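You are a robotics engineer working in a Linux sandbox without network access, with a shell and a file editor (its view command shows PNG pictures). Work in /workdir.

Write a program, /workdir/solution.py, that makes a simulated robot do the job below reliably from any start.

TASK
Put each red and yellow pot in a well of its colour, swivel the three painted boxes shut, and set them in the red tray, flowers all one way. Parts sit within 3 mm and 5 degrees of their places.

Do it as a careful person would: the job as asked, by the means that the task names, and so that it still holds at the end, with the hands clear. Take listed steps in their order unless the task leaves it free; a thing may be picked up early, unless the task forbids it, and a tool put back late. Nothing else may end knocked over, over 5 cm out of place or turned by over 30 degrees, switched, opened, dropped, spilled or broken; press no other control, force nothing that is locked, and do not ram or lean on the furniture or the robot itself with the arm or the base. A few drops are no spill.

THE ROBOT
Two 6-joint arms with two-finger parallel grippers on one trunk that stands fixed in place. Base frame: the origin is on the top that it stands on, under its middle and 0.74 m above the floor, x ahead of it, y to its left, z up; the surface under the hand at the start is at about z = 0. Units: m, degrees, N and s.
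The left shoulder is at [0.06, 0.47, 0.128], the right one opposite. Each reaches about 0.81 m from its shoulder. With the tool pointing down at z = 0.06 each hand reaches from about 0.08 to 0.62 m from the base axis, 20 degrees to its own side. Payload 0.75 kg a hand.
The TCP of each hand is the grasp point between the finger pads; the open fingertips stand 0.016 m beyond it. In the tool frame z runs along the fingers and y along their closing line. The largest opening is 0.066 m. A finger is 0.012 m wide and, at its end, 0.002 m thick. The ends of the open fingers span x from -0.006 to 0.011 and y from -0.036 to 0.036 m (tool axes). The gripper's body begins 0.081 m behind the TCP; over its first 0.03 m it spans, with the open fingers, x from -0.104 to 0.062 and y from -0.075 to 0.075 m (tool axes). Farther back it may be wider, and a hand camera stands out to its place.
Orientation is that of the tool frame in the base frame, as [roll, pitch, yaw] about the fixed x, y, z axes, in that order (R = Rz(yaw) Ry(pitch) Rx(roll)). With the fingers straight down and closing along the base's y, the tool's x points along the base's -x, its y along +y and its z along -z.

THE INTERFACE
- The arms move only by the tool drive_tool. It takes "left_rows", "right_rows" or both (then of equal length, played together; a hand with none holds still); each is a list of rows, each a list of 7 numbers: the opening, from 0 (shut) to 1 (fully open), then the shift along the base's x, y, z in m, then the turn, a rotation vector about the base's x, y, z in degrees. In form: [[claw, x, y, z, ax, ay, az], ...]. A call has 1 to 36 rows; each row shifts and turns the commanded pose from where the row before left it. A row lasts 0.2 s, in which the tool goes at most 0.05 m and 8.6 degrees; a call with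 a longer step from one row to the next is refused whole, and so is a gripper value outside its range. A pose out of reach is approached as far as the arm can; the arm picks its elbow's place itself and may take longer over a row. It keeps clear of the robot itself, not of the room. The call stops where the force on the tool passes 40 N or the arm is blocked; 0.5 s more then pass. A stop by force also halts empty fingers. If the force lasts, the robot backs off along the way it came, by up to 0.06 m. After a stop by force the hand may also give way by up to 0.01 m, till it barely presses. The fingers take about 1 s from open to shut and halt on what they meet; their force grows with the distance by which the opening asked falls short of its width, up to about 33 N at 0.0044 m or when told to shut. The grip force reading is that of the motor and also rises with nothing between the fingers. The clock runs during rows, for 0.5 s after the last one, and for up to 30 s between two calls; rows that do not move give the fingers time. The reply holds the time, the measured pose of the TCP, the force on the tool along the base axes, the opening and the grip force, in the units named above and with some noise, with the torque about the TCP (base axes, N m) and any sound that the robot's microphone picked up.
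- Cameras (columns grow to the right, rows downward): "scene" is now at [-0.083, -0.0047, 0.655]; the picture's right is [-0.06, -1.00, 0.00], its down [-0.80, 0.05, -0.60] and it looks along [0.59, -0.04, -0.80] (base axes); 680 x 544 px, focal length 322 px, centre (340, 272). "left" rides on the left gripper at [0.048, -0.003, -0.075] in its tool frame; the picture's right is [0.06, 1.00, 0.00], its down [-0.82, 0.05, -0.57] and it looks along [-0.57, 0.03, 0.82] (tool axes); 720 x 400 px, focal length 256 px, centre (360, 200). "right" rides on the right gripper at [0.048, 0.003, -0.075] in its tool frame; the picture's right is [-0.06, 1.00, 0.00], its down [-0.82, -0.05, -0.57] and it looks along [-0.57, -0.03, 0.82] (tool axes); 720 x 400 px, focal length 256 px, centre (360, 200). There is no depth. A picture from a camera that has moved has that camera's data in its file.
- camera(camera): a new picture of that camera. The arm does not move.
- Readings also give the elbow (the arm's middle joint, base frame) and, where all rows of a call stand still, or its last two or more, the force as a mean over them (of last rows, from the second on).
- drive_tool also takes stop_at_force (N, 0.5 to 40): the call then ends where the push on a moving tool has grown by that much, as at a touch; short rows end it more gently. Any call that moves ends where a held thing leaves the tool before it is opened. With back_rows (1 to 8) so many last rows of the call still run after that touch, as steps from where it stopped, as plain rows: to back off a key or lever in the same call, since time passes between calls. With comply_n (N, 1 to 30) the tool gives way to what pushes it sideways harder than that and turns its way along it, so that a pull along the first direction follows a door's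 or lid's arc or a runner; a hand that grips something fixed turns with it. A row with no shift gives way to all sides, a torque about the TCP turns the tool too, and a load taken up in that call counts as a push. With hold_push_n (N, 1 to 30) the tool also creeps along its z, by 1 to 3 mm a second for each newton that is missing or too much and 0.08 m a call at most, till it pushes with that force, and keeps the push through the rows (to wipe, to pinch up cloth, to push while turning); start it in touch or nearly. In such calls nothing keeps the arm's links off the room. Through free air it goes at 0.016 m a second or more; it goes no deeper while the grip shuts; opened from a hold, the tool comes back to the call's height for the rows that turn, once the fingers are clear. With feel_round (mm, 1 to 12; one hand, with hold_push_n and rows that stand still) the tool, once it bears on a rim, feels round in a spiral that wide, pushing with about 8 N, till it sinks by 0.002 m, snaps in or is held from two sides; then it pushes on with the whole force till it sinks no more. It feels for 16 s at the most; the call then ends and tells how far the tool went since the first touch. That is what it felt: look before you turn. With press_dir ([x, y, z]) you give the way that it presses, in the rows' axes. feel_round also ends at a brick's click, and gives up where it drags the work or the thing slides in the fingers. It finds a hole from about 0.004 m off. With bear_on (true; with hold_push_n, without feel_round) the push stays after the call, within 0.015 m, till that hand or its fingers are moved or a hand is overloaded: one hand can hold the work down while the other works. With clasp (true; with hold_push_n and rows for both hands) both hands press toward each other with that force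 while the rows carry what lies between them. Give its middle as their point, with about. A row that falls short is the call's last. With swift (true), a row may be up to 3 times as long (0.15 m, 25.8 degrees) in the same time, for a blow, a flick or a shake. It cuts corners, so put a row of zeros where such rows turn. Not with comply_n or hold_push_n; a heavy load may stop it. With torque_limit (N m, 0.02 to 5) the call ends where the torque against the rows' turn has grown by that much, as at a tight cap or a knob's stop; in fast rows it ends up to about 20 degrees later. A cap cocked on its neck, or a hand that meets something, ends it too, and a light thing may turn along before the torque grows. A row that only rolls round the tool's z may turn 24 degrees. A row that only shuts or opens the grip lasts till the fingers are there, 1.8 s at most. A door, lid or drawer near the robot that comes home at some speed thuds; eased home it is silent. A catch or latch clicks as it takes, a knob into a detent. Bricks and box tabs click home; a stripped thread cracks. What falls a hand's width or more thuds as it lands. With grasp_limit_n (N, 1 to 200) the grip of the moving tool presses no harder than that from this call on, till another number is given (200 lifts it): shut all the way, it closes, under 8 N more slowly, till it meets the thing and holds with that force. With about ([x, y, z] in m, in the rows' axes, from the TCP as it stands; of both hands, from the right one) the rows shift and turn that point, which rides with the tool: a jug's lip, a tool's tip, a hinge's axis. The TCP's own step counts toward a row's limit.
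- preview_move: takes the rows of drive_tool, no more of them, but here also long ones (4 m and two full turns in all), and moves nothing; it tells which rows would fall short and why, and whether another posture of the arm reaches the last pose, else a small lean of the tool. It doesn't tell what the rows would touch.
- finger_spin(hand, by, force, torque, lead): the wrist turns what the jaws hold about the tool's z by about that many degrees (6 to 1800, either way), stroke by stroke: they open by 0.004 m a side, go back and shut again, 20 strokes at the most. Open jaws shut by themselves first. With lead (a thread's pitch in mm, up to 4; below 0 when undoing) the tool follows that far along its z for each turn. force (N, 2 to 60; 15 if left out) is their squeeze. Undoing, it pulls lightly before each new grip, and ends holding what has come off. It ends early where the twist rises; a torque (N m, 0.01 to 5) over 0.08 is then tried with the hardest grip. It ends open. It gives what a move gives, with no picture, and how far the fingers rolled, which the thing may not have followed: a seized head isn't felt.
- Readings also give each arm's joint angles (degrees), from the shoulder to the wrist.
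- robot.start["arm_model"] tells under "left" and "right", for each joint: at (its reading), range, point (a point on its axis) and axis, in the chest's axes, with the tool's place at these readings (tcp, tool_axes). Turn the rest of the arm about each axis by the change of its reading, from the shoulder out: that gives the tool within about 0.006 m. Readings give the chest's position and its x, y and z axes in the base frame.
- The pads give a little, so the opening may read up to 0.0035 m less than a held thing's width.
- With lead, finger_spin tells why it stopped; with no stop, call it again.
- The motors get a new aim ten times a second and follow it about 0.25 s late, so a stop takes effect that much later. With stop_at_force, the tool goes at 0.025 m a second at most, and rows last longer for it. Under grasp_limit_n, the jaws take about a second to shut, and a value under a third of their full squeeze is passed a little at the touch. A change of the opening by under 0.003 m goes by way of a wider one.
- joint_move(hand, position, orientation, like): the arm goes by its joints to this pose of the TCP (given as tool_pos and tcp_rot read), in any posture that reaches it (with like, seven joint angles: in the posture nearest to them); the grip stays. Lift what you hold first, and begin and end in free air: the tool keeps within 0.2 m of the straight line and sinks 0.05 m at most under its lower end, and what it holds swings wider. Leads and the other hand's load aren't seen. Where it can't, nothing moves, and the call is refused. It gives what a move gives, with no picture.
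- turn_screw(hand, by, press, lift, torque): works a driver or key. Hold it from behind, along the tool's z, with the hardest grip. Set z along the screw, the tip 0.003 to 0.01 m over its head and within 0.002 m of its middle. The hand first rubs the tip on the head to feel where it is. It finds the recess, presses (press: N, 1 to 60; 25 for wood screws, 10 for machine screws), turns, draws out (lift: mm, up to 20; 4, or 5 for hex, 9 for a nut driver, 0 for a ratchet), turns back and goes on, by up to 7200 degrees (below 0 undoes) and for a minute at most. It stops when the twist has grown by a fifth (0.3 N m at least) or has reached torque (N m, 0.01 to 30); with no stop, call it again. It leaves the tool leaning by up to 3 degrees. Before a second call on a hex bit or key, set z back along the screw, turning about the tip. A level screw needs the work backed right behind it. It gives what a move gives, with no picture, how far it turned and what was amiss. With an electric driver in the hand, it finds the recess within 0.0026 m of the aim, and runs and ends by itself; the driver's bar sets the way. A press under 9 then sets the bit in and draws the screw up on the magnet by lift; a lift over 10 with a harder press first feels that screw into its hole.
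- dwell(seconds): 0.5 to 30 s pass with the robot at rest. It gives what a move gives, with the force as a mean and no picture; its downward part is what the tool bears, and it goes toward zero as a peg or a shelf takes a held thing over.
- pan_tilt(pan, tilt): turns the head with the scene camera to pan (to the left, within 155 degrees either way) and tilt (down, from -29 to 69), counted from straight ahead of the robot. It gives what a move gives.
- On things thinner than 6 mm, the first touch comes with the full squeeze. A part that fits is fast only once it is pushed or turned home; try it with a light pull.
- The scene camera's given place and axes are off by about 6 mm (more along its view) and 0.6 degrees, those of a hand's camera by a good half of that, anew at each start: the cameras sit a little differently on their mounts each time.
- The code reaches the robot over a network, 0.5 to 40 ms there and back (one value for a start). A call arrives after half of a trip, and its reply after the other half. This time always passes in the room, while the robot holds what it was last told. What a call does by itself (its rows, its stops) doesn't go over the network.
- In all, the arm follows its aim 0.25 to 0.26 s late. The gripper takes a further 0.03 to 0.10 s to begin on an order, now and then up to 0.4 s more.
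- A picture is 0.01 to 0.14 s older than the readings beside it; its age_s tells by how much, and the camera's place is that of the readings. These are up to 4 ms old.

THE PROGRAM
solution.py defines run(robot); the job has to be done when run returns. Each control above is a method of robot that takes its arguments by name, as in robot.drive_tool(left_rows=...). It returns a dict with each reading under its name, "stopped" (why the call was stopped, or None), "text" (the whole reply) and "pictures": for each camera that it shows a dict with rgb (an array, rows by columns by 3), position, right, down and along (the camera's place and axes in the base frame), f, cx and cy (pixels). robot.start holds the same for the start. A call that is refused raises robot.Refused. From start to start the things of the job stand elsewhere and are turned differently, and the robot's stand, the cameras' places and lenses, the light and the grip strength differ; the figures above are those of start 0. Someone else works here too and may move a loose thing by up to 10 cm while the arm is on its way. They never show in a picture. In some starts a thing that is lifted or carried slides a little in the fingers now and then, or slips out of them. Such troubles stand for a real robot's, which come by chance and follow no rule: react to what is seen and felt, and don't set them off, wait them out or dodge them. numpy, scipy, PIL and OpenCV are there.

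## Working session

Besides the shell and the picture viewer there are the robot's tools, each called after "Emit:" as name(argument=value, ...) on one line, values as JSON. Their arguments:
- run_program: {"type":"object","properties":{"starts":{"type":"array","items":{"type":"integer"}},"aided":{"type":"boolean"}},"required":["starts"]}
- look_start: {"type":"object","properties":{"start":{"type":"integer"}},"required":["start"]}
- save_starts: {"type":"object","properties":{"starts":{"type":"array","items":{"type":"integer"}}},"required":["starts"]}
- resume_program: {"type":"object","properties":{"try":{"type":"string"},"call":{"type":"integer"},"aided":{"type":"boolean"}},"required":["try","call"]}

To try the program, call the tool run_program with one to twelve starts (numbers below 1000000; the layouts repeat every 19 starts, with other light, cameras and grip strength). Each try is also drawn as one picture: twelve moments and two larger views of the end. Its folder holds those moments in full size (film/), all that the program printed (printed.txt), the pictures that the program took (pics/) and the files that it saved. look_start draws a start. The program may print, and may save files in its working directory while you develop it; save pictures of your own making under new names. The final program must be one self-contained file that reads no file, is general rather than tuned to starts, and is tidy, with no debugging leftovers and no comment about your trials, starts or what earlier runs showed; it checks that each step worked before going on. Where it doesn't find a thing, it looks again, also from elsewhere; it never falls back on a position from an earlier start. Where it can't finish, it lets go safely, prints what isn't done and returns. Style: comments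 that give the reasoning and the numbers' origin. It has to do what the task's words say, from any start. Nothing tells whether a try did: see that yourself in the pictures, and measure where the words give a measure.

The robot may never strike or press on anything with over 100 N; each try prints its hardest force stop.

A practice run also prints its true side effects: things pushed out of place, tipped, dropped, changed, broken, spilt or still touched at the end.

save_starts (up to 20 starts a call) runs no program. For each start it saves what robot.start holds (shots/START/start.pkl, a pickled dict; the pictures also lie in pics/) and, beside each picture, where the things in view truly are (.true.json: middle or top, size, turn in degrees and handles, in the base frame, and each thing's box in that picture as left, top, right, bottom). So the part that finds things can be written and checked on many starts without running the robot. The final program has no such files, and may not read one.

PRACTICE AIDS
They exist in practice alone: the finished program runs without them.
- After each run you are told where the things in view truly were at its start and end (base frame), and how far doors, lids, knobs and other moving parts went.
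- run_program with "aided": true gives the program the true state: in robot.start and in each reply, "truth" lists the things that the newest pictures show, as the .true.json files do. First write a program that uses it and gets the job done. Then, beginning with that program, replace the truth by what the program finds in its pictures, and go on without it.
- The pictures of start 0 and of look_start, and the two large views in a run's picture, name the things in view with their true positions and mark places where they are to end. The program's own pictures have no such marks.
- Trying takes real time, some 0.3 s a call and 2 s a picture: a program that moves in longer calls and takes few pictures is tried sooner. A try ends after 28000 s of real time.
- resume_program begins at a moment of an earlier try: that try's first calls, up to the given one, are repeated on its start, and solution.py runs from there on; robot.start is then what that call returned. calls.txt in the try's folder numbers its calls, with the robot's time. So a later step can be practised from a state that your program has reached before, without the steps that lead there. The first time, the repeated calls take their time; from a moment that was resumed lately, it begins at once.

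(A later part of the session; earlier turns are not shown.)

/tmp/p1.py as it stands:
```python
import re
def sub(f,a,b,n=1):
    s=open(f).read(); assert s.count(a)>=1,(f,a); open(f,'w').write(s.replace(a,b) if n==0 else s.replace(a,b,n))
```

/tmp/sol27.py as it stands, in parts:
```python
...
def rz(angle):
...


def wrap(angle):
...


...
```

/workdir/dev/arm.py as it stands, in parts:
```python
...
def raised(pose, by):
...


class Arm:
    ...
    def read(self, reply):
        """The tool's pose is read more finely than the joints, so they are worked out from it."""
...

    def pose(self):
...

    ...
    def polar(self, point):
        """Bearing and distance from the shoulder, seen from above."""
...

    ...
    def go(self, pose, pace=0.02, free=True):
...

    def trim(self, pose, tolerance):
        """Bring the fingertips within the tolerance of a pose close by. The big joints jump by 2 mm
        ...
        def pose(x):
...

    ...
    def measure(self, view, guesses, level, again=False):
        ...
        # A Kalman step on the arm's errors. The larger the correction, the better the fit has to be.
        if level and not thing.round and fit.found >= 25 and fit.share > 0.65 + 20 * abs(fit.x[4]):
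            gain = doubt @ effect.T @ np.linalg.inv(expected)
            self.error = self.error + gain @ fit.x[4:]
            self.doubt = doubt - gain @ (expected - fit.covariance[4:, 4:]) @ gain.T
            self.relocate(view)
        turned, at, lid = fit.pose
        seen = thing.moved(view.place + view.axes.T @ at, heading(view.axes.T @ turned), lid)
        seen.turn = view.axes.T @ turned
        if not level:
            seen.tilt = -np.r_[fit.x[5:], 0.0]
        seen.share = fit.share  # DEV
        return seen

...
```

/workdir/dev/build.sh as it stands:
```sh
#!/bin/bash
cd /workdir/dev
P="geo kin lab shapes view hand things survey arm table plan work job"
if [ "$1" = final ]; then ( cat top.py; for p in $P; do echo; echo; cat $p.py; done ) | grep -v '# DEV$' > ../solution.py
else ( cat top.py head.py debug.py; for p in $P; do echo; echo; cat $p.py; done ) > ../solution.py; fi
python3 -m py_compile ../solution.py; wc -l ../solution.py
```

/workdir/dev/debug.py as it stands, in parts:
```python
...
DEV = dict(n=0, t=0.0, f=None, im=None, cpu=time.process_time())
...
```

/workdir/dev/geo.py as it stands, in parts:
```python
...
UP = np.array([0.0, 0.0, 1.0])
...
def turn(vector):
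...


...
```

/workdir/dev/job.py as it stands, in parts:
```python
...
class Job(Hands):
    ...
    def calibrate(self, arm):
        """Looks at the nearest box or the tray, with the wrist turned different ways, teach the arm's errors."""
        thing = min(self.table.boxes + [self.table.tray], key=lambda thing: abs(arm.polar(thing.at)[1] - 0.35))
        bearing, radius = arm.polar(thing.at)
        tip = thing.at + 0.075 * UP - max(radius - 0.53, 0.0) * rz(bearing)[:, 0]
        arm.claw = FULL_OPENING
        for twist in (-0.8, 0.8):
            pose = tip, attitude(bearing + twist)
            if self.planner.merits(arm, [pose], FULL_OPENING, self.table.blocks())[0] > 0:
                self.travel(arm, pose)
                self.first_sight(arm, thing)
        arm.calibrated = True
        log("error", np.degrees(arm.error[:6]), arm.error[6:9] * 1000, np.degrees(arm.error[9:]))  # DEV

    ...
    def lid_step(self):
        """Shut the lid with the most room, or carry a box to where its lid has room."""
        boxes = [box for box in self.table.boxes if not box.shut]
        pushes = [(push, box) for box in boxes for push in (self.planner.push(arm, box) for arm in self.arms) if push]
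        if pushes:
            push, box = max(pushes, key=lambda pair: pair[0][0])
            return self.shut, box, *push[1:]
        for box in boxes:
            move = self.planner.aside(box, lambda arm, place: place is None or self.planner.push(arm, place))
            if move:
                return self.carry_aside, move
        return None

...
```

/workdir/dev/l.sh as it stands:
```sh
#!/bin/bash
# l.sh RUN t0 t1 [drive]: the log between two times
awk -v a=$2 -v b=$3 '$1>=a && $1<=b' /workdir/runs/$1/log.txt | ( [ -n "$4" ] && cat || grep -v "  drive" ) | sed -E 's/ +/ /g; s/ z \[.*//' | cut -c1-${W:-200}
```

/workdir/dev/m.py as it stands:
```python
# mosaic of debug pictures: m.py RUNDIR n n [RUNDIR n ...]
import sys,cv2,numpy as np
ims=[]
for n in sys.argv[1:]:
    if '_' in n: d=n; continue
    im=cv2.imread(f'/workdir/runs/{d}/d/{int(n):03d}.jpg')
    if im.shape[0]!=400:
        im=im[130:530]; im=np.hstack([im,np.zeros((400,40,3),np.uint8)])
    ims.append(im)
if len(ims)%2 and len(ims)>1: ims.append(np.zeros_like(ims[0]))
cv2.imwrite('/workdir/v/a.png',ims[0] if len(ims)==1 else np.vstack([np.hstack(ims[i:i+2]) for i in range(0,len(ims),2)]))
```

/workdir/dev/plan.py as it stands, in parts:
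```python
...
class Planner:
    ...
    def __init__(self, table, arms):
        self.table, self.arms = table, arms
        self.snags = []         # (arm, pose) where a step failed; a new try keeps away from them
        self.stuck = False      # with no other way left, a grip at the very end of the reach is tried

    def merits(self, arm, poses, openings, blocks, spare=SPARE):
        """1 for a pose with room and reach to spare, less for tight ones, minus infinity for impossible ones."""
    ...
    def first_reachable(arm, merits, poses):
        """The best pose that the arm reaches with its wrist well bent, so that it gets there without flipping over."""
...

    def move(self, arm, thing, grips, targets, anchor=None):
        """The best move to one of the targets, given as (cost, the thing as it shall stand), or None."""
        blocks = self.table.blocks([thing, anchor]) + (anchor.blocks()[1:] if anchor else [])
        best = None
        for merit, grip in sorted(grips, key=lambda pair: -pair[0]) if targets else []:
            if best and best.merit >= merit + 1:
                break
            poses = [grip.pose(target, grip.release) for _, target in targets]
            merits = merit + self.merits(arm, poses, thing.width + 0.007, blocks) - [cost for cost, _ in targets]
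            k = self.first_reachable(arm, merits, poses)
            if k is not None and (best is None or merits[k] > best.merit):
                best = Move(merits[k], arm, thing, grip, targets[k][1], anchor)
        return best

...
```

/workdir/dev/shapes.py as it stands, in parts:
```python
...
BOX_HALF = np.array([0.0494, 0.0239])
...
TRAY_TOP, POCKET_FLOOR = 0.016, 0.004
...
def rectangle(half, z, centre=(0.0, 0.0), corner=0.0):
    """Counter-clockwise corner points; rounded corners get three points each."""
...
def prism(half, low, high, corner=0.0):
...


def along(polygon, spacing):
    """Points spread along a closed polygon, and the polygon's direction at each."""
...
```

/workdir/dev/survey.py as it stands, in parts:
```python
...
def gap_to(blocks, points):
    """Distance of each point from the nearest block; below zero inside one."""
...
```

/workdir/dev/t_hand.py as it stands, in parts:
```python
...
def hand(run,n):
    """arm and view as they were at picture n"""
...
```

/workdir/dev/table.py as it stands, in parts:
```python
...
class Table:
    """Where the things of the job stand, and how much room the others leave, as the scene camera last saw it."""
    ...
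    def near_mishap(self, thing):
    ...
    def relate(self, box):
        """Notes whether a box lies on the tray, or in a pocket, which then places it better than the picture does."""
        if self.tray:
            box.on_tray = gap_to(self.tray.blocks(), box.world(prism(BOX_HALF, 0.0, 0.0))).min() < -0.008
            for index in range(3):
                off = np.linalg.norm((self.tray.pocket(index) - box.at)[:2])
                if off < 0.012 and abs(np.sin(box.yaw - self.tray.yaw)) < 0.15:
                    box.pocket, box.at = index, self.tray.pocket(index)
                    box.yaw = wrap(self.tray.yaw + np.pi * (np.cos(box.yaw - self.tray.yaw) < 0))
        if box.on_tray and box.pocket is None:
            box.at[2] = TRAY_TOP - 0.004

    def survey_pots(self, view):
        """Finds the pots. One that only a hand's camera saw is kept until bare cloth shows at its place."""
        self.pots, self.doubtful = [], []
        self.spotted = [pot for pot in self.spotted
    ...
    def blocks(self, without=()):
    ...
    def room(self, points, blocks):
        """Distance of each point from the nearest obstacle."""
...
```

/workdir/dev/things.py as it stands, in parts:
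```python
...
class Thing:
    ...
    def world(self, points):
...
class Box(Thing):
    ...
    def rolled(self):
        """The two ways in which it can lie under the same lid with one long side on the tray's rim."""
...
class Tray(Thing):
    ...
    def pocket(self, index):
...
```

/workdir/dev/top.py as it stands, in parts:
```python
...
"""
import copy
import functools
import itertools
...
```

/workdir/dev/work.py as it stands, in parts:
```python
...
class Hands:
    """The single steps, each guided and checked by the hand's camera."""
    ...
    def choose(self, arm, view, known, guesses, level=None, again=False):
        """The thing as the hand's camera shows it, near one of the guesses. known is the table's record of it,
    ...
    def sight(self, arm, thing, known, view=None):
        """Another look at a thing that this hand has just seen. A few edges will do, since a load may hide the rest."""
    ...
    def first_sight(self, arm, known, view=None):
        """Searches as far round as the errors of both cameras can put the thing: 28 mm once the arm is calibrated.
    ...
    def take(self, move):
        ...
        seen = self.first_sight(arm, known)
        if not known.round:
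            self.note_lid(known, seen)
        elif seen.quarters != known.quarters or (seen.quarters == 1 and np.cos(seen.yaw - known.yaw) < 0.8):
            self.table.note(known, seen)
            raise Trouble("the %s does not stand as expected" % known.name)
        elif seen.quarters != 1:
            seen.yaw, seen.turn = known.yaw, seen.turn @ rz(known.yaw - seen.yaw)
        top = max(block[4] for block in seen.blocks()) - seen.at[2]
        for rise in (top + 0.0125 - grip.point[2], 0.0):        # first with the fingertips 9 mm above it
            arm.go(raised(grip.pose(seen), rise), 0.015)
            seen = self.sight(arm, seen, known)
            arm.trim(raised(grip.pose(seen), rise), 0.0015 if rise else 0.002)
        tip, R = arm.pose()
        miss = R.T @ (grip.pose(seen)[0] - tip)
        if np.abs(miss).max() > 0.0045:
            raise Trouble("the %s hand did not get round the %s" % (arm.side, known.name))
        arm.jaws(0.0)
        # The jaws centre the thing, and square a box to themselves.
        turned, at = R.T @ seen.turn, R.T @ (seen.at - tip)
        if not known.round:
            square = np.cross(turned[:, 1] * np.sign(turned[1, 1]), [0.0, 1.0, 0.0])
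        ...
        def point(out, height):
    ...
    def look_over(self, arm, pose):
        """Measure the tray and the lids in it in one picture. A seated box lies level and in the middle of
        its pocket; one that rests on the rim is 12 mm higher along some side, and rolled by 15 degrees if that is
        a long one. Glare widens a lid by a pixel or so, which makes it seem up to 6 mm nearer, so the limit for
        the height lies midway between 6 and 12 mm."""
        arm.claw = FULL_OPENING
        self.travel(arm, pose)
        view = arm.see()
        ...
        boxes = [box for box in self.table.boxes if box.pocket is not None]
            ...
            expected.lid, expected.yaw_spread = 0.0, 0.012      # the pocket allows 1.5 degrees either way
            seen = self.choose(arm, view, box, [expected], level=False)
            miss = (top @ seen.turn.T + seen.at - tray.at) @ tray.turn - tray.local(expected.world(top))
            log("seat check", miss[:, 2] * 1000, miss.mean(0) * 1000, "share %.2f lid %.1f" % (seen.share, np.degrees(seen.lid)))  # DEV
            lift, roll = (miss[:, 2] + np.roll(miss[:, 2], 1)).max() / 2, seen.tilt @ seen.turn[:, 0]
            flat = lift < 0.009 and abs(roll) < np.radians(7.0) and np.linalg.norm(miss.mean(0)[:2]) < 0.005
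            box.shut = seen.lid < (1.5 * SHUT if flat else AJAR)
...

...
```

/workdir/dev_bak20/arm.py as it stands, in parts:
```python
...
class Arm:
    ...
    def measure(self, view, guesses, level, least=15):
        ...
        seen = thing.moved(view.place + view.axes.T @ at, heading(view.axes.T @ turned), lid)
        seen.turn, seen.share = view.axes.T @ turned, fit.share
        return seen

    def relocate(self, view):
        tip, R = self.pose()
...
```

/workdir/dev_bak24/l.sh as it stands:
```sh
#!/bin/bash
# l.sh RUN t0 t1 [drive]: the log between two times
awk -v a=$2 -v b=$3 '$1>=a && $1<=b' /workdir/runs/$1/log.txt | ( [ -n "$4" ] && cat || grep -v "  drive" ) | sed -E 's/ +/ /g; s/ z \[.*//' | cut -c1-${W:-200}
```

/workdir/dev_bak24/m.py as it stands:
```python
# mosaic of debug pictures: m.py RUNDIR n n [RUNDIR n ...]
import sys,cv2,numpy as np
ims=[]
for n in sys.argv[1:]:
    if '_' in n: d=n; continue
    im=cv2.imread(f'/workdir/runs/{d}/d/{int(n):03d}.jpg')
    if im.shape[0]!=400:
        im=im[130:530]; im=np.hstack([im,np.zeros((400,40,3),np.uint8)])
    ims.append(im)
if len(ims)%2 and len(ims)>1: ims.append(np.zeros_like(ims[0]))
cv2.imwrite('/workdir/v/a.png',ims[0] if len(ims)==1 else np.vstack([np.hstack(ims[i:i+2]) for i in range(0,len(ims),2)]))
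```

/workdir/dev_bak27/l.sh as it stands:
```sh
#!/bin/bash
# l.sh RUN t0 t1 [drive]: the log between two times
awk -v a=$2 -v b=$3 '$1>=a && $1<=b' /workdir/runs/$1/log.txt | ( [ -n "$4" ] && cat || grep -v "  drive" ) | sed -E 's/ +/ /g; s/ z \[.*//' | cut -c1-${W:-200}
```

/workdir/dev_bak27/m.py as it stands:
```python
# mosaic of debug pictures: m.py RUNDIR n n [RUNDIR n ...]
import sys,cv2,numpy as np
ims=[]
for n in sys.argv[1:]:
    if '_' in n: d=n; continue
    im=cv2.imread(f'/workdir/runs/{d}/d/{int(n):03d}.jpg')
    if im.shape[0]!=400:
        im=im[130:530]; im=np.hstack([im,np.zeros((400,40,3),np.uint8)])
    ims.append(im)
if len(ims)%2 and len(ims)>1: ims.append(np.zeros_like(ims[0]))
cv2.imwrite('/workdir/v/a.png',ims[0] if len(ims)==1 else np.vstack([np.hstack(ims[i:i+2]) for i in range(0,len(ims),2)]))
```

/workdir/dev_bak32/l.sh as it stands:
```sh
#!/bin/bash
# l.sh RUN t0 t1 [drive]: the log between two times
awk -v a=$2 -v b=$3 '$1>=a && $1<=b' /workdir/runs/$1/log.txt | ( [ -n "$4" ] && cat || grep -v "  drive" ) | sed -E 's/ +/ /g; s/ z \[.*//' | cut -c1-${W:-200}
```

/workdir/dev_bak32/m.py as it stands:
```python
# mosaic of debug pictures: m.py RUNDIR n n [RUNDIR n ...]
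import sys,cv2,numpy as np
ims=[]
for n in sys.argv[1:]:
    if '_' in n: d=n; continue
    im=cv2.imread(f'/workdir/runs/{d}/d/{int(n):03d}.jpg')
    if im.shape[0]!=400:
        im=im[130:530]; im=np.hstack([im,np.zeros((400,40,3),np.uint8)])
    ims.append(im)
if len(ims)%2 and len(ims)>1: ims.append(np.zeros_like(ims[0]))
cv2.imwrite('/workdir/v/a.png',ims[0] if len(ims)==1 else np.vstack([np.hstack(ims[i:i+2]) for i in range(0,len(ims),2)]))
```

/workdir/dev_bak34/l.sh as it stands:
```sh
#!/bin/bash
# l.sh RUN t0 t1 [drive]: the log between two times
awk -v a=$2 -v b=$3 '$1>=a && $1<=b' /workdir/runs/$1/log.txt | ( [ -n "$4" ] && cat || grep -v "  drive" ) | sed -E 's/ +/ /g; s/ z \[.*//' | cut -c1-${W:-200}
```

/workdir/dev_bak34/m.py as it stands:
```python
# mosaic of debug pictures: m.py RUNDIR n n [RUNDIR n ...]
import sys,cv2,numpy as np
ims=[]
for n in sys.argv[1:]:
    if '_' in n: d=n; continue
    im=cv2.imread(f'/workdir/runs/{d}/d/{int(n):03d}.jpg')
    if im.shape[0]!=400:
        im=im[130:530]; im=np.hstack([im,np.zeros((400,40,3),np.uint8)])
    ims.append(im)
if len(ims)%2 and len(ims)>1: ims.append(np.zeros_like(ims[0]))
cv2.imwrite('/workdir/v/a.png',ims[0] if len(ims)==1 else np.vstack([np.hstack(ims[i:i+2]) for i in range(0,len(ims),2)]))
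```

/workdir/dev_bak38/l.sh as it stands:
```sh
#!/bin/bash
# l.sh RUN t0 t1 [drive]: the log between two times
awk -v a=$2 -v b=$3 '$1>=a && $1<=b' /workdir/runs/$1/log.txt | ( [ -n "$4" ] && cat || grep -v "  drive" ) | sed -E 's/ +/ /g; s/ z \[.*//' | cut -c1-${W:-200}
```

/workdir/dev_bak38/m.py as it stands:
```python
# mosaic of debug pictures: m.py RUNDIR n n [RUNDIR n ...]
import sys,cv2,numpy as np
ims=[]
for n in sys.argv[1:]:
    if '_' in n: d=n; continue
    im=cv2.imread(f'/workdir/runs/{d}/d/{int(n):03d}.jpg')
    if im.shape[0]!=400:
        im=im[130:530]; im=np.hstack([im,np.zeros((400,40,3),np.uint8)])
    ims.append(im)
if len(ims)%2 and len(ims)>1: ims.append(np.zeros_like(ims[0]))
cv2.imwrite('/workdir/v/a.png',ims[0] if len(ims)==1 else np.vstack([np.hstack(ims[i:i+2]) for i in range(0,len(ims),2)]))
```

```bash
cd /workdir/dev; python3 - <<'E'
import numpy as np
for l in open('/tmp/over3.txt'):
    w=l.split(); v=np.array(w[4:],float).reshape(3,5)
    roll=[r for r in v[1:] if r[4]>v[0,4]+2]
    if roll: print(*w[:3],v[0],'|',*roll)
exec(open('/tmp/p1.py').read())
sub('arm.py','''        seen.turn = view.axes.T @ turned
        if not level:
            seen.tilt = -np.r_[fit.x[5:], 0.0]
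        seen.share = fit.share  # DEV
''','''        seen.turn, seen.share = view.axes.T @ turned, fit.share
        if not level:
            seen.tilt = -np.r_[fit.x[5:], 0.0]
''')
sub('work.py','''            seen = self.choose(arm, view, box, [expected], level=False)
''','''            seen = self.choose(arm, view, box, [expected], level=False)
            with contextlib.suppress(Trouble):      # from aside, a rolled lid is much like a level one that lies higher
                other = self.choose(arm, view, box, expected.rolled(), level=False)
                seen = other if other.share > seen.share + 0.04 else seen
''')
sub('top.py','import copy\n','import contextlib\nimport copy\n')
E
cd ../runs; W=170 ../dev/l.sh 038_start4024 476 960 | grep -E "STEP|TROUBLE|SABOT|SURVEY|fit.*(tray|box) share 0\.[0-6]|RIM|error" | cut -c1-170 | head -70
```

```text
027 2000 81 [ 2.   1.1  0.3  0.3 88.3] | [ 1.2  1.  -0.8  0.4 95.7] [ 1.3  1.   1.5  0.3 97.9]
027 2000 104 [ 2.5  1.2 -1.6  0.1 94.7] | [ 3.5  1.5 -2.4  0.4 97.4]
027 2001 88 [-0.9  1.1 -0.   0.  97.9] | [ -0.1   1.1   1.1  -0.  100. ]
027 2001 88 [ 2.1  1.6  0.9  0.7 91.1] | [-0.8  1.  -0.6  1.  96.4] [ 1.9  0.2  1.1  1.4 96.5]
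027 2001 97 [ 3.   1.9  1.9  1.1 92.7] | [ 1.8  0.2  1.1  1.4 98.1]
027 2011 88 [ 6.3  3.3  2.8 -0.4 90.8] | [ 1.3  1.6 -0.2  0.1 94.7] [ 4.4  1.2  1.9  0.5 94.7]
027 2011 97 [ 5.3  3.2  3.2 -0.7 90.8] | [-0.1  1.7  0.1 -0.  96. ] [ 3.1  1.3  2.   0.4 97.3]
033 3000 101 [ 3.9  1.8 -2.7 -0.2 93.5] | [-0.6  1.5 -0.3  0.3 96.1]
033 3002 78 [ 3.7  1.9  1.8 -0.1 92.1] | [ 1.1  0.6  0.4  0.5 96.1]
033 3002 92 [ 2.7  0.9  1.5  0.6 90.7] | [ 1.4  0.7  0.6  0.5 97.3]
033 3004 92 [ 0.5  1.1 -0.7  0.6 96.2] | [ 2.7  1.6 -1.9  0.9 98.7]
033 3004 92 [ 4.5  2.   3.8  0.4 92.1] | [-0.7  1.6  0.6  0.1 98.7]
033 3007 109 [ 3.4  1.2 -2.4 -0.5 94.7] | [ 1.6  0.6 -1.3  0.1 97.3]
033 3008 88 [ 3.2  1.2 -0.5 -0.  90.4] | [ 2.9  1.5 -0.9 -0.2 97.9] [ 2.   1.7  1.  -0.3 97.9]
033 3008 106 [ 5.2  2.5 -1.6  0.3 95.6] | [ 2.1  1.5 -0.4 -0.  97.8] [ 1.4  1.7  1.  -0.1 97.8]
033 3008 106 [ 2.8  1.7  0.2 -0.  93.9] | [ 1.4  1.6 -1.3  0.3 96.3] [ 2.2  1.6 -0.1  0.2 97.6]
033 3008 106 [ 0.5  0.7 -0.4 -0.1 92.6] | [ 2.2  0.9 -1.3 -0.3 98.2]
036 4009 95 [ 1.8  1.5 -1.5  0.4 94.9] | [-0.5  1.5 -0.2  0.1 97.4]
037 4012 104 [ 1.1  1.1  0.6 -0.1 96.2] | [ 2.   1.5  0.7 -0.3 98.8]
037 4013 83 [16.7  1.5 -9.2 -1.1 91.5] | [ 18.1   1.7 -11.2  -1.1  93.6]
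037 4013 137 [ 0.8  1.6  0.4  3.6 89.3] | [  0.7   0.7  -0.2   1.7 100. ]
037 4013 150 [ 3.   5.4 -5.   6.2 94.7] | [ 5.8 10.  -6.7  6.2 97.4] [  6.6   2.8   3.7  -1.  100. ]
037 4014 109 [ 0.8  0.8  0.2  0.3 96. ] | [ 3.   0.5  1.8 -0.1 98.7]
037 4017 105 [ 5.8  2.   0.8 -0.  86.2] | [ 5.2  1.6  1.7 -0.1 95.6]
037 4018 106 [ 8.5  2.4  8.5  1.1 74.7] | [ 8.9  2.8  8.1  0.8 77.2] [11.3  4.  14.3  5.1 98.7]
037 4018 187 [ 2.2  1.1 -1.3  0.2 96.3] | [  5.7   3.1  -4.1   0.8 100. ]
038 4023 85 [ 3.2  1.1  1.8 -0.7 93.4] | [ 1.2  1.1  0.8  0.1 97.4]
038 4023 94 [ 1.   0.6  0.6 -0.2 89.4] | [ 0.2  0.6 -0.7 -0.1 97.9] [ 0.9  0.6  1.7 -0.2 97.9]
038 4025 89 [ 6.2  1.8  2.4 -0.1 88.7] | [ 14.4   3.6 -17.    0.1  98.5] [ 12.    4.1 -15.8  -0.3  98.5]
038 4025 98 [ 6.8  2.2  0.3 -0.1 89.7] | [ 12.3   3.5 -16.1   0.3 100. ]
038 4025 112 [ 6.3  2.1  1.4 -0.1 85.3] | [ 11.8   3.6 -15.8   0.2  98.5] [  1.4   6.8 -10.4   0.5  95.6]
 483 SURVEY #85 cpu 80 b(333,80,-93,l-0RYST|1.00 0.84) b(350,-179,83,l0RYS|1.00 0.95) b(370,191,-104,l0RYS|0.91 0.91) t(333,80,87|0.00 0.00)
 483 STEP seat left box (370,191)->(265,84) merit 1.06 grip x-14 z18 yaw 0 lean 0 open 63
 492 fit #87 box share 0.69 n 68 [ 367.8 190.4 -105.8 -4.9 0.3 -0. 0. 0.1 0.2 0.2]
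 494 fit #88 box share 0.45 n 40 [ 369. 189.7 -105.3 -5.9 -1.3 0. 0.1 0.1 0.1 0.3]
 494 TROUBLE the box is not where it was 
 500 SURVEY #89 cpu 83 b(333,80,-93,l-0RYST|1.00 0.84) b(350,-179,83,l0RYS|0.99 0.95) b(370,191,-104,l0RYS|0.91 0.90) t(333,80,87|0.00 0.00)
 500 STEP seat left box (370,191)->(265,84) merit 0.93 grip x14 z18 yaw 180 lean 0 open 63
 506 fit #90 box share 0.49 n 56 [ 364.1 191.3 -106.5 -0.3 -2.5 -0.5 0.1 0.7 0.4 0.7]
 506 TROUBLE the box is not where it was 
 510 SURVEY #91 cpu 86 b(333,80,-93,l-0RYST|1.00 0.84) b(350,-179,83,l0RYS|1.00 0.97) b(370,191,-104,l0RYS|0.91 0.92) t(333,80,87|0.00 0.00)
 510 STEP seat right box (350,-179)->(265,84) merit 0.76 grip x14 z18 yaw 180 lean 20 open 63
 523 SABOTAGE box 22 36
 532 TROUBLE the box slipped out of the right hand 
 537 SURVEY #95 cpu 90 b(333,81,-93,l-0RYST|1.00 0.84) b(370,191,-104,l0RYS|0.91 0.92) b(321,-26,-155,l0RYS|0.83 0.78) t(333,81,87|0.00 0.00)
 537 STEP look_over left 
 548 SURVEY #97 cpu 102 b(333,81,-93,l-0RYST|1.00 0.84) b(370,191,-104,l0RYS|0.91 0.91) b(322,-26,-156,l0RYS|0.90 0.77) t(333,81,87|0.00 0.00)
 548 STEP seat left box (370,191)->(265,85) merit 0.66 grip x-14 z18 yaw 0 lean 0 open 63
 567 fit #99 box share 0.65 n 65 [ 368.6 189.7 -105.7 -4.9 0.1 0. 0. 0.1 0.2 0.2]
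 568 fit #100 box share 0.48 n 46 [ 369.9 189.8 -105. -6.3 -0.3 0.1 -0. 0.1 0.1 0.2]
 568 TROUBLE the box is not where it was 
 574 SURVEY #101 cpu 105 b(333,81,-93,l-0RYST|1.00 0.84) b(370,191,-104,l0RYS|0.91 0.92) b(322,-26,-155,l0RYS|0.86 0.75) t(333,81,87|0.00 0.00)
 574 STEP calibrate left
 585 error [ 0.6 0.3 0.3 -4.2 3. -0. ] [ 0. -0. 0.2] [-0.4 -0. 0. ]
 589 SURVEY #104 cpu 109 b(333,81,-93,l-0RYST|1.00 0.84) b(370,191,-104,l0RYS|0.90 0.91) b(321,-26,-154,l0RYS|0.84 0.80) t(333,81,87|0.00 0.00)
 589 STEP seat left box (370,191)->(401,77) merit 0.56 grip x14 z18 yaw 180 lean 0 open 63
 607 fit #108 hold box share 0.66 n 63 [-0.4 0.7 -0.7 -0.2 0.2 0.4 0.3]
 607 fit #108 tray share 0.28 n 49 [344.9 112.1 82.3 0. 2. 0.4 2. 1.2 0.7 0.3]
 607 TROUBLE the tray is not where it was 
 607 SABOTAGE box 7 14
 617 SURVEY #109 cpu 121 b(333,81,-94,l-0RYST|1.00 0.84) b(322,-26,-156,l0RYS|0.91 0.75) b(402,162,-84,l0RYS|0.78 0.50) t(333,81,86|0.00 0.00)
 617 STEP look_over left 
 631 TROUBLE a box is not seen to lie shut and flat in its pocket 
 636 SURVEY #111 cpu 132 b(333,81,-94,l-0RYS|1.00 0.84) b(322,-26,-156,l0RYS|0.91 0.79) b(402,162,-85,l0RYS|0.78 0.55) t(333,81,86|0.00 0.00)
 636 STEP seat left box (333,81)->(333,81) merit 1.80 grip x14 z18 yaw 180 lean 0 open 63
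 653 fit #113 box share 0.62 n 55 [334.1 109.9 -99. -0.4 3.7 -7.8 5.5 2.4 0.9 2.8]
 668 fit #115 hold box share 0.59 n 44 [ 0. 0.2 -0.7 0.5 0.1 -0.2 -0.3]
 671 fit #116 tray share 0.22 n 65 [326.3 109.4 82.3 0. 7.2 -2.8 2.5 0.2 0.2 0.1]
 671 TROUBLE the tray is not where it was 
 685 SURVEY #118 cpu 144 b(307,242,-91,l0RYS|1.00 0.80) b(322,-26,-155,l0RYS|0.90 0.78) b(403,165,-78,l0RYS|0.83 0.61) t(333,81,86|0.00 0.00)
 685 STEP seat left box (403,165)->(265,85) merit 1.65 grip x-14 z18 yaw 0 lean 0 open 63
 699 TROUBLE the box has been turned 
 703 SURVEY #120 cpu 156 b(307,243,-91,l0RYS|1.00 0.81) b(322,-26,-155,l0RYS|0.91 0.80) b(403,167,-77,l0RYS|0.82 0.60) t(333,81,86|0.00 0.00)
 703 STEP calibrate left
 723 error [-0.8 -0.3 -0.2 1.7 0. -0. ] [-0. 0. -0.5] [-0.1 -0.1 0. ]
 727 SURVEY #123 cpu 166 b(308,243,-91,l0RYS|1.00 0.81) b(320,-25,-159,l0RYS|0.90 0.67) b(403,165,-78,l0RYS|0.83 0.64) t(333,81,86|0.00 0.00)
 727 STEP seat left box (403,165)->(265,85) merit 1.58 grip x14 z18 yaw 180 lean 0 open 63
 766 ON RIM
 788 SURVEY #132 cpu 169 b(266,85,87,l-1RYS|0.83 0.64) b(307,243,-91,l0RYS|1.00 0.83) b(322,-26,-155,l0RYS|0.90 0.78) t(334,81,87|0.00 0.00)
 788 STEP look_over left 
 799 SURVEY #134 cpu 171 b(266,85,87,l-1RYST|0.83 0.64) b(308,243,-91,l0RYS|1.00 0.80) b(322,-26,-155,l0RYS|0.84 0.75) t(334,81,87|0.00 0.00)
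 799 STEP seat left box (308,243)->(402,78) merit 1.18 grip x14 z18 yaw 180 lean 0 open 63
 841 SURVEY #141 cpu 175 b(265,85,87,l-1RYST|0.83 0.64) b(401,77,87,l1RYS|1.00 0.80) b(322,-26,-155,l0RYS|0.88 0.72) t(333,81,87|0.00 0.00)
 841 STEP look_over left 
 852 SURVEY #143 cpu 177 b(265,85,87,l-1RYST|0.83 0.64) b(401,77,87,l1RYST|1.00 0.80) b(322,-26,-155,l0RYS|0.85 0.72) t(333,81,87|0.00 0.00)
 852 STEP seat left box (322,-26)->(333,81) merit 0.57 grip x14 z18 yaw 0 lean 0 open 56
 868 fit #146 box share 0.69 n 40 [ 320.5 -23.3 -153.7 -0.2 2.5 -0. -0.1 1.9 1.6 2.8]
 882 fit #147 hold box share 0.47 n 27 [-7.7 1.3 3.6 0.4 5.8 0.7 -0.5]
 884 fit #148 hold box share 0.66 n 39 [-1.2 -0.1 0.6 0.1 0.5 -0.1 -0.4]
 884 fit #148 tray share 0.00 n 0 [332.6 81. 87.1 0. 0. -0. -0. 8. 8. 5.7]
 884 TROUBLE the tray is not where it was 
 908 SURVEY #150 cpu 181 b(265,86,87,l-1RYST|0.83 0.64) b(401,78,87,l1RYST|1.00 0.80) b(333,-25,-156,l0RYS|0.85 0.77) t(333,82,87|0.00 0.00)
 908 STEP look_over left 
 918 SURVEY #152 cpu 183 b(265,86,87,l-1RYST|0.83 0.64) b(401,78,87,l1RYST|1.00 0.80) b(333,-25,-157,l0RYS|0.85 0.78) t(333,82,87|0.00 0.00)
 918 STEP seat left box (333,-25)->(333,82) merit 0.46 grip x14 z18 yaw 0 lean 0 open 63
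 926 fit #153 box share 0.58 n 41 [ 323.9 -25.6 -154.9 0.6 -2.2 -0. 0. 0.7 0.5 0.3]
 929 fit #154 box share 0.31 n 21 [ 330.2 -23.6 -153.1 1. -1.9 -0.1 0.2 1.9 1.6 2.8]
 929 TROUBLE the box is not where it was 
 935 SURVEY #155 cpu 186 b(265,86,87,l-1RYST|0.83 0.64) b(401,78,87,l1RYST|1.00 0.80) b(333,-25,-156,l0RYS|0.85 0.81) t(333,82,87|0.00 0.00)
 935 STEP seat left box (333,-25)->(333,82) merit 0.31 grip x14 z18 yaw 180 lean 0 open 63
 942 fit #156 box share 0.62 n 64 [ 330.6 -24.2 -152.9 0. -3.5 -0.5 0.7 0.5 0.5 0.5]
```

```bash
cd /workdir/dev; python3 m.py 038_start4024 87 90 108 110 116 146 148 153 >/dev/null
```

```text
(no output)
```

View /workdir/v/a.png

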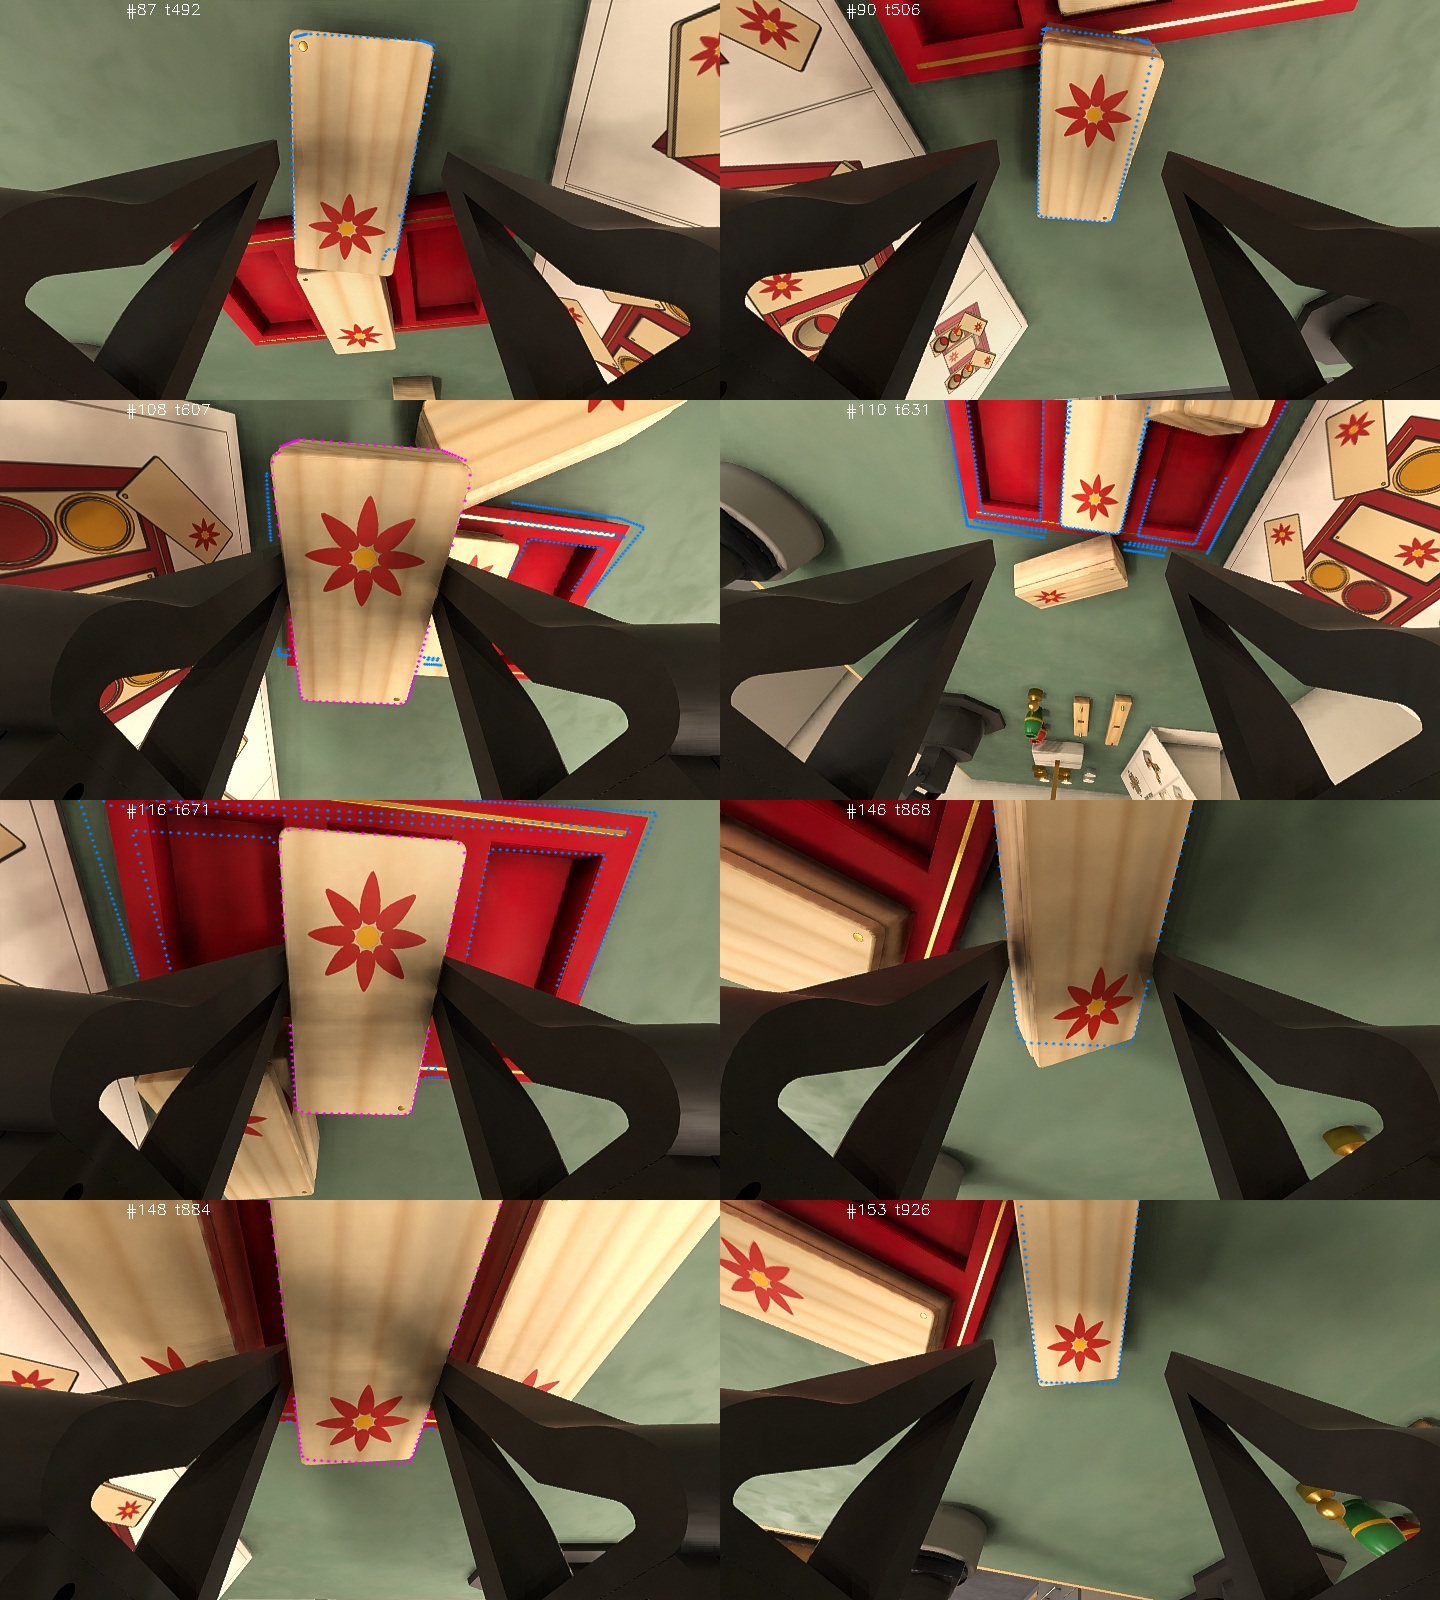

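```bash
cd /workdir/runs; W=150 ../dev/l.sh 038_start4027 560 960 | grep -E "STEP|TROUBLE|SABOT|fit.*(tray|box)|RIM|error|gripped" | cut -c1-120 | head -64
```

```text
 563 fit #105 tray share 0.89 n 320 [183.9 25. -28. 0. -0.4 -0.1 -0.1 0.3 0.4 0. ]
 563 fit #105 box share 1.00 n 94 [184.4 25.3 -28. -0.1 -0.1 1.1 2.3 0.5 0.9 0.7]
 563 fit #105 box share 0.95 n 72 [151.9 -32.5 -28. 0.2 -1. -1.1 0.9 0.4 1.3 0.7]
 568 STEP seat left box (261,152)->(216,86) merit 0.61 grip x14 z18 yaw 180 lean 0 open 63
 578 fit #107 box-L share 0.65 n 77 [256.2 152.5 -6.7 1.7 -11.3 0.2 -0. 0.3 0.3 0.2]
 579 fit #108 box share 0.65 n 76 [258.8 152.5 -6.5 1.4 2.3 0.1 0.2 0.2 0.2 0.2]
 582 fit #109 box share 0.66 n 76 [258.2 152.6 -7. 1.8 4.6 -0.1 0.2 0.1 0.1 0.1]
 585 gripped box 0.0548 [-0.7 -0.3 -0.1] [-14.7 -0. 13.9]
 586 TROUBLE the left hand has no proper hold of the box 
 594 STEP seat left box (262,153)->(216,86) merit 0.42 grip x14 z18 yaw 0 lean 10 open 63
 600 fit #111 box-L share 0.51 n 30 [250.5 154.7 -6. 0.7 -15.3 -0. 0. 0.7 0.4 0.3]
 600 TROUBLE the box is not where it was 
 604 STEP carry_aside left box (262,153)->(308,192) merit 1.07 grip x14 z18 yaw 180 lean 0 open 63
 615 fit #113 box share 0.45 n 52 [259. 150.8 -6.8 1.2 -1. -0. -0.3 0.4 0.4 0.2]
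 615 TROUBLE the box is not where it was 
 622 STEP carry_aside left box (262,153)->(292,192) merit 1.05 grip x14 z18 yaw 0 lean 0 open 63
 629 fit #115 box-L share 0.71 n 47 [256.2 153.2 -5.4 3.3 -14.5 0. -0. 0.7 0.3 0.2]
 629 TROUBLE a lid has come ajar 
 633 STEP calibrate left
 639 fit #117 box share 0.59 n 55 [269.1 162.8 -8.4 6.6 -6.9 5.9 -1.8 1.6 1.8 0.7]
 644 fit #118 box share 0.70 n 77 [269. 166.3 -6.7 6.2 -8.9 16.3 -5.3 2.8 1.4 0.2]
 644 error [0.4 0. 0. 0. 0. 0. ] [0. 0. 0.] [0. 0. 0.]
 648 STEP shut [261.6 153.2] left -1.0 0.0
 653 fit #120 box share 0.72 n 71 [262. 170.4 -6.8 4.8 -7.3 10.8 -0.8 0.8 1.7 0.2]
 655 fit #121 box share 0.62 n 61 [252.7 167.3 0.2 2. 0.6 10.7 8.6 0.6 0.8 0.3]
 663 fit #122 box share 0.85 n 93 [258.2 162.8 -4.4 -2.6 0.6 1. 3.5 0.6 0.7 0.1]
 668 STEP carry_aside left box (262,152)->(292,192) merit 0.62 grip x14 z18 yaw 0 lean 0 open 63
 674 fit #124 box-L share 0.49 n 30 [250.8 166.7 -2.8 -1.5 4.5 0.1 -0.1 1. 0.8 0.4]
 674 TROUBLE the box is not where it was 
 678 STEP carry_aside left box (262,152)->(292,192) merit 0.62 grip x14 z18 yaw 180 lean 0 open 63
 688 fit #126 box share 0.43 n 50 [248.4 157.8 -8.9 1.3 -2.2 0.1 -2.9 0.8 0.8 0.3]
 688 TROUBLE the box is not where it was 
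 696 STEP carry_aside left box (262,152)->(292,192) merit 0.57 grip x-28 z24 yaw 0 lean 0 open 63
 702 fit #128 toppled box share 0.59 n 71 [244.1 152. -6.3 0. 2.7 -0.6 1.1 0.3 0.5 0.2]
 702 TROUBLE the box does not lie as expected 
 706 STEP carry_aside left toppled box (246,153)->(308,224) merit 0.56 grip x-14 z24 yaw 180 lean 0 open 63
 715 fit #130 box-L share 0.74 n 50 [250.7 161. -7.1 2.5 -15.3 0. 0.8 1. 0.7 0.2]
 715 TROUBLE the toppled box is not where it was 
 723 STEP calibrate left
 730 fit #132 box share 0.72 n 87 [265.5 164.8 -4. -4.1 -6.5 3.5 -0.3 0.7 0.5 0.1]
 730 TROUBLE the toppled box does not lie as expected 
 735 STEP calibrate left
 741 fit #134 box share 0.79 n 87 [265.3 166.4 -3.9 -3.4 -7.4 4.8 0.7 0.8 0.4 0.1]
 741 error [0.6 0. 0. 0. 0. 0. ] [0. 0. 0.] [0. 0. 0.]
 746 STEP carry_aside left box (263,152)->(292,192) merit 0.23 grip x14 z18 yaw 0 lean 0 open 63
 751 fit #136 box share 0.80 n 72 [270.2 159.4 -8.5 5.5 -7.3 14.6 -5.4 2.3 1.4 0.2]
 751 TROUBLE a lid has come ajar 
 755 STEP shut [262.5 152.4] left -1.0 0.0
 761 fit #138 box share 0.00 n 0 [246.5 160.4 165.9 4.1 0. -0. -0. 8. 8. 5.7]
 761 TROUBLE the box is not where it was 
 764 STEP shut [262.5 152.4] left -1.0 0.0
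 770 fit #140 box share 0.00 n 0 [246.5 140.4 -5.3 4. 0. -0. -0. 8. 8. 5.7]
 770 TROUBLE the box is not where it was 
 774 STEP calibrate left
 780 fit #142 box share 0.71 n 74 [262.2 165.6 -3.8 -2. -9.1 4. 3.4 1.5 0.7 0.1]
 780 error [0.7 0. 0. 0. 0. 0. ] [0. 0. 0.] [0. 0. 0.]
 785 STEP shut [262.5 152.4] left -1.0 0.0
 790 fit #144 box share 0.68 n 64 [266.2 156.5 -9.9 5.3 -6.9 6.5 -1.6 0.8 2. 0.4]
 791 fit #145 box share 0.90 n 91 [259. 171.5 -3.9 -0.8 11.4 18.8 2. 0.8 0.6 0.2]
 800 fit #146 box share 0.63 n 39 [270.8 231.5 -14.3 5. 0.3 0.3 -0.7 1.4 0.6 0.3]
 802 fit #147 box share 0.11 n 9 [270.9 233. -11.5 5. 0. -0. -0. 1.2 0.9 0.8]
 802 TROUBLE the box is not where it was 
 806 STEP shut [262.5 152.3] left -1.0 0.0
 810 fit #149 box share 0.00 n 0 [238.5 164.3 171.9 4.1 0. -0. -0. 8. 8. 5.7]
```

```bash
cd /workdir/dev; python3 - <<'E'
exec(open('/tmp/p1.py').read())
sub('table.py','''        """Notes whether a box lies on the tray, or in a pocket, which then places it better than the picture does."""
        if self.tray:
            box.on_tray = gap_to(self.tray.blocks(), box.world(prism(BOX_HALF, 0.0, 0.0))).min() < -0.008
            for index in range(3):
                off = np.linalg.norm((self.tray.pocket(index) - box.at)[:2])
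                if off < 0.012 and abs(np.sin(box.yaw - self.tray.yaw)) < 0.15:
                    box.pocket, box.at = index, self.tray.pocket(index)
                    box.yaw = wrap(self.tray.yaw + np.pi * (np.cos(box.yaw - self.tray.yaw) < 0))
        if box.on_tray and box.pocket is None:
            box.at[2] = TRAY_TOP - 0.004
''','''        """Notes whether a box lies on the tray, or in a pocket, which then places it better than the picture does.
        One that has fallen beside the tray may lean on its rim by less than the picture can tell."""
        if self.tray is None:
            return
        gaps = gap_to(self.tray.blocks(), box.world(along(rectangle(BOX_HALF, 0.0), 0.004)[0]))
        box.on_tray = gaps.min() < (0.005 if self.near_mishap(box) else -0.008)
        if box.on_tray:
            box.at[2] = TRAY_TOP * (0.75 if np.median(gaps) < 0 else 0.25)
        for index in range(3):
            off = np.linalg.norm((self.tray.pocket(index) - box.at)[:2])
            if off < 0.012 and abs(np.sin(box.yaw - self.tray.yaw)) < 0.15:
                box.pocket, box.at = index, self.tray.pocket(index)
                box.yaw = wrap(self.tray.yaw + np.pi * (np.cos(box.yaw - self.tray.yaw) < 0))
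''')
sub('job.py','''        """Looks at the nearest box or the tray, with the wrist turned different ways, teach the arm's errors."""
        thing = min(self.table.boxes + [self.table.tray], key=lambda thing: abs(arm.polar(thing.at)[1] - 0.35))
''','''        """Looks at a level box or the tray, with the wrist turned different ways, teach the arm's errors."""
        level = [box for box in self.table.boxes if not (box.on_tray or self.table.near_mishap(box))]
        thing = min(level + [self.table.tray], key=lambda thing: abs(arm.polar(thing.at)[1] - 0.35))
''')
sub('job.py','''        """Shut the lid with the most room, or carry a box to where its lid has room."""
        boxes = [box for box in self.table.boxes if not box.shut]
        pushes = [(push, box) for box in boxes for push in (self.planner.push(arm, box) for arm in self.arms) if push]
''','''        """Shut the lid with the most room, or carry a box to where it stands level and its lid has room."""
        boxes = [box for box in self.table.boxes if not box.shut]
        pushes = [(push, box) for box in boxes if self.planner.stuck or not box.on_tray
                  for push in (self.planner.push(arm, box) for arm in self.arms) if push]
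''')
sub('plan.py',"self.stuck = False      # with no other way left, a grip at the very end of the reach is tried","self.stuck = False      # with no other way left, steps are tried that may well fail")
E
./build.sh
cat > t_lean.py <<'E'
exec(open('/workdir/dev/t_hand.py').read())
log = lambda *a: None
dev_fit = lambda *a: None
def again(run,n,at,yaw,tr):
    arm, view, r = hand(run, n); arm.calibrated = True
    h = Hands.__new__(Hands); h.table = Table(); b=Box([at[0]/1000,at[1]/1000,0],np.radians(yaw)); b.shut=True
    h.table.tray=Tray([tr[0]/1000,tr[1]/1000,0],np.radians(tr[2])); h.table.boxes=[b]; h.table.mishaps=[b.at.copy()]; h.table.strangers=[]; h.table.relate(b)
    try: s=h.first_sight(arm,b,view); out='ok (%.0f,%.0f,%.0f,%.0f,l%.1f) %.2f'%(*s.at*1000,*np.degrees([s.yaw,s.lid]),s.share)+str(np.degrees(rz(-s.yaw)@s.tilt))
    except Trouble as t: out='%s (%.0f,%.0f,%.0f,l%.1f)'%(t,*b.at[:2]*1000,*np.degrees([b.yaw,b.lid]))
    print(n,b.on_tray,out)
for n in (86,90,98): again('038_start4024',n,(370,191),-104,(333,80,87))
for n in (144,153): again('038_start4024',n,(322 if n<150 else 333,-26),-155,(333,81,87))
for n in (107,111,113,115): again('038_start4027',n,(262,152),-6,(190,31,-28))
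E
python3 t_lean.py
```

```text
2620 ../solution.py
86 True ok (370,191,9,-106,l-1.2) 0.81[ 1.4 -9.   0. ]
90 True ok (370,191,6,-107,l-2.4) 0.79[ 2.2 -5.6  0. ]
98 True ok (370,191,10,-106,l-0.8) 0.81[ 3.1 -9.8  0. ]
144 True ok (321,-25,8,-153,l1.6) 0.94[-21.1   3.8   0. ]
153 True ok (333,-25,8,-151,l-0.5) 0.96[-9.2  6.4  0. ]
107 True ok (262,152,14,-5,l-2.2) 0.91[-23.5  -5.3   0. ]
111 True ok (262,152,9,-5,l3.8) 0.97[-23.3  -0.5   0. ]
113 True ok (262,152,19,-5,l-3.5) 0.71[-19.8 -10.7   0. ]
115 True ok (262,152,9,-5,l3.8) 0.99[-23.3  -0.4   0. ]
```

```bash
cd /workdir/dev; python3 - <<'E'
exec(open('/tmp/p1.py').read())
sub('plan.py','''    def move(self, arm, thing, grips, targets, anchor=None):''','''    def roll_with(self, arm, grip, known, seen):
        """The jaws cannot square a box that is rolled by much, so the hand rolls with it as far as there is room."""
        axis, (tip, R) = rz(seen.yaw)[:, 0], grip.pose(seen)
        for share in (1.0, 0.5):
            roll = turn(share * (seen.tilt @ axis) * axis)
            poses = [(tip, roll @ R)]
            if self.first_reachable(arm, self.merits(arm, poses, grip.opening, self.table.blocks([known])), poses) == 0:
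                return roll
        return np.eye(3)

    def move(self, arm, thing, grips, targets, anchor=None):''')
sub('work.py','''        top = max(block[4] for block in seen.blocks()) - seen.at[2]
        for rise in (top + 0.0125 - grip.point[2], 0.0):        # first with the fingertips 9 mm above it
            arm.go(raised(grip.pose(seen), rise), 0.015)
            seen = self.sight(arm, seen, known)
            arm.trim(raised(grip.pose(seen), rise), 0.0015 if rise else 0.002)
''','''        top, roll = max(block[4] for block in seen.blocks()) - seen.at[2], self.planner.roll_with(arm, grip, known, seen)

        def over(rise):
            tip, R = grip.pose(seen)
            return tip + rise * roll @ UP, roll @ R

        for rise in (top + 0.0125 - grip.point[2], 0.0):        # first with the fingertips 9 mm above it
            arm.go(over(rise), 0.015)
            seen = self.sight(arm, seen, known)
            arm.trim(over(rise), 0.0015 if rise else 0.002)
''')
E
./build.sh; awk 'length>120 && !/# DEV$/ {print FILENAME": "FNR}' top.py geo.py kin.py lab.py shapes.py view.py hand.py things.py survey.py arm.py table.py plan.py work.py job.py; grep -n "dev_sabotage" -A12 debug.py | head -3; tail -25 ../runs/038_start4021/calls.txt | cut -c1-100
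```

```text
2635 ../solution.py
work.py: 136
44:def dev_sabotage(arm, rows):
45-    """open the jaws for a moment in the middle of a carry"""
46-    kind = arm.load and ('pot' if arm.load.round else 'box')
190 461.6 s camera
191 474.9 s pan_tilt
192 474.9 s camera
193 487.9 s pan_tilt
194 487.9 s camera
195 504.2 s drive_tool
196 504.2 s camera
197 507.4 s drive_tool
198 507.4 s camera
199 523.1 s drive_tool
200 523.1 s camera
201 526.3 s drive_tool
202 526.3 s camera
203 540.9 s pan_tilt
204 541.0 s camera
205 553.5 s pan_tilt
206 553.6 s camera
207 564.5 s pan_tilt
208 564.5 s camera
209 576.1 s pan_tilt
210 576.1 s camera
211 588.8 s pan_tilt
212 588.8 s camera
213 600.4 s pan_tilt
214 600.5 s camera
```

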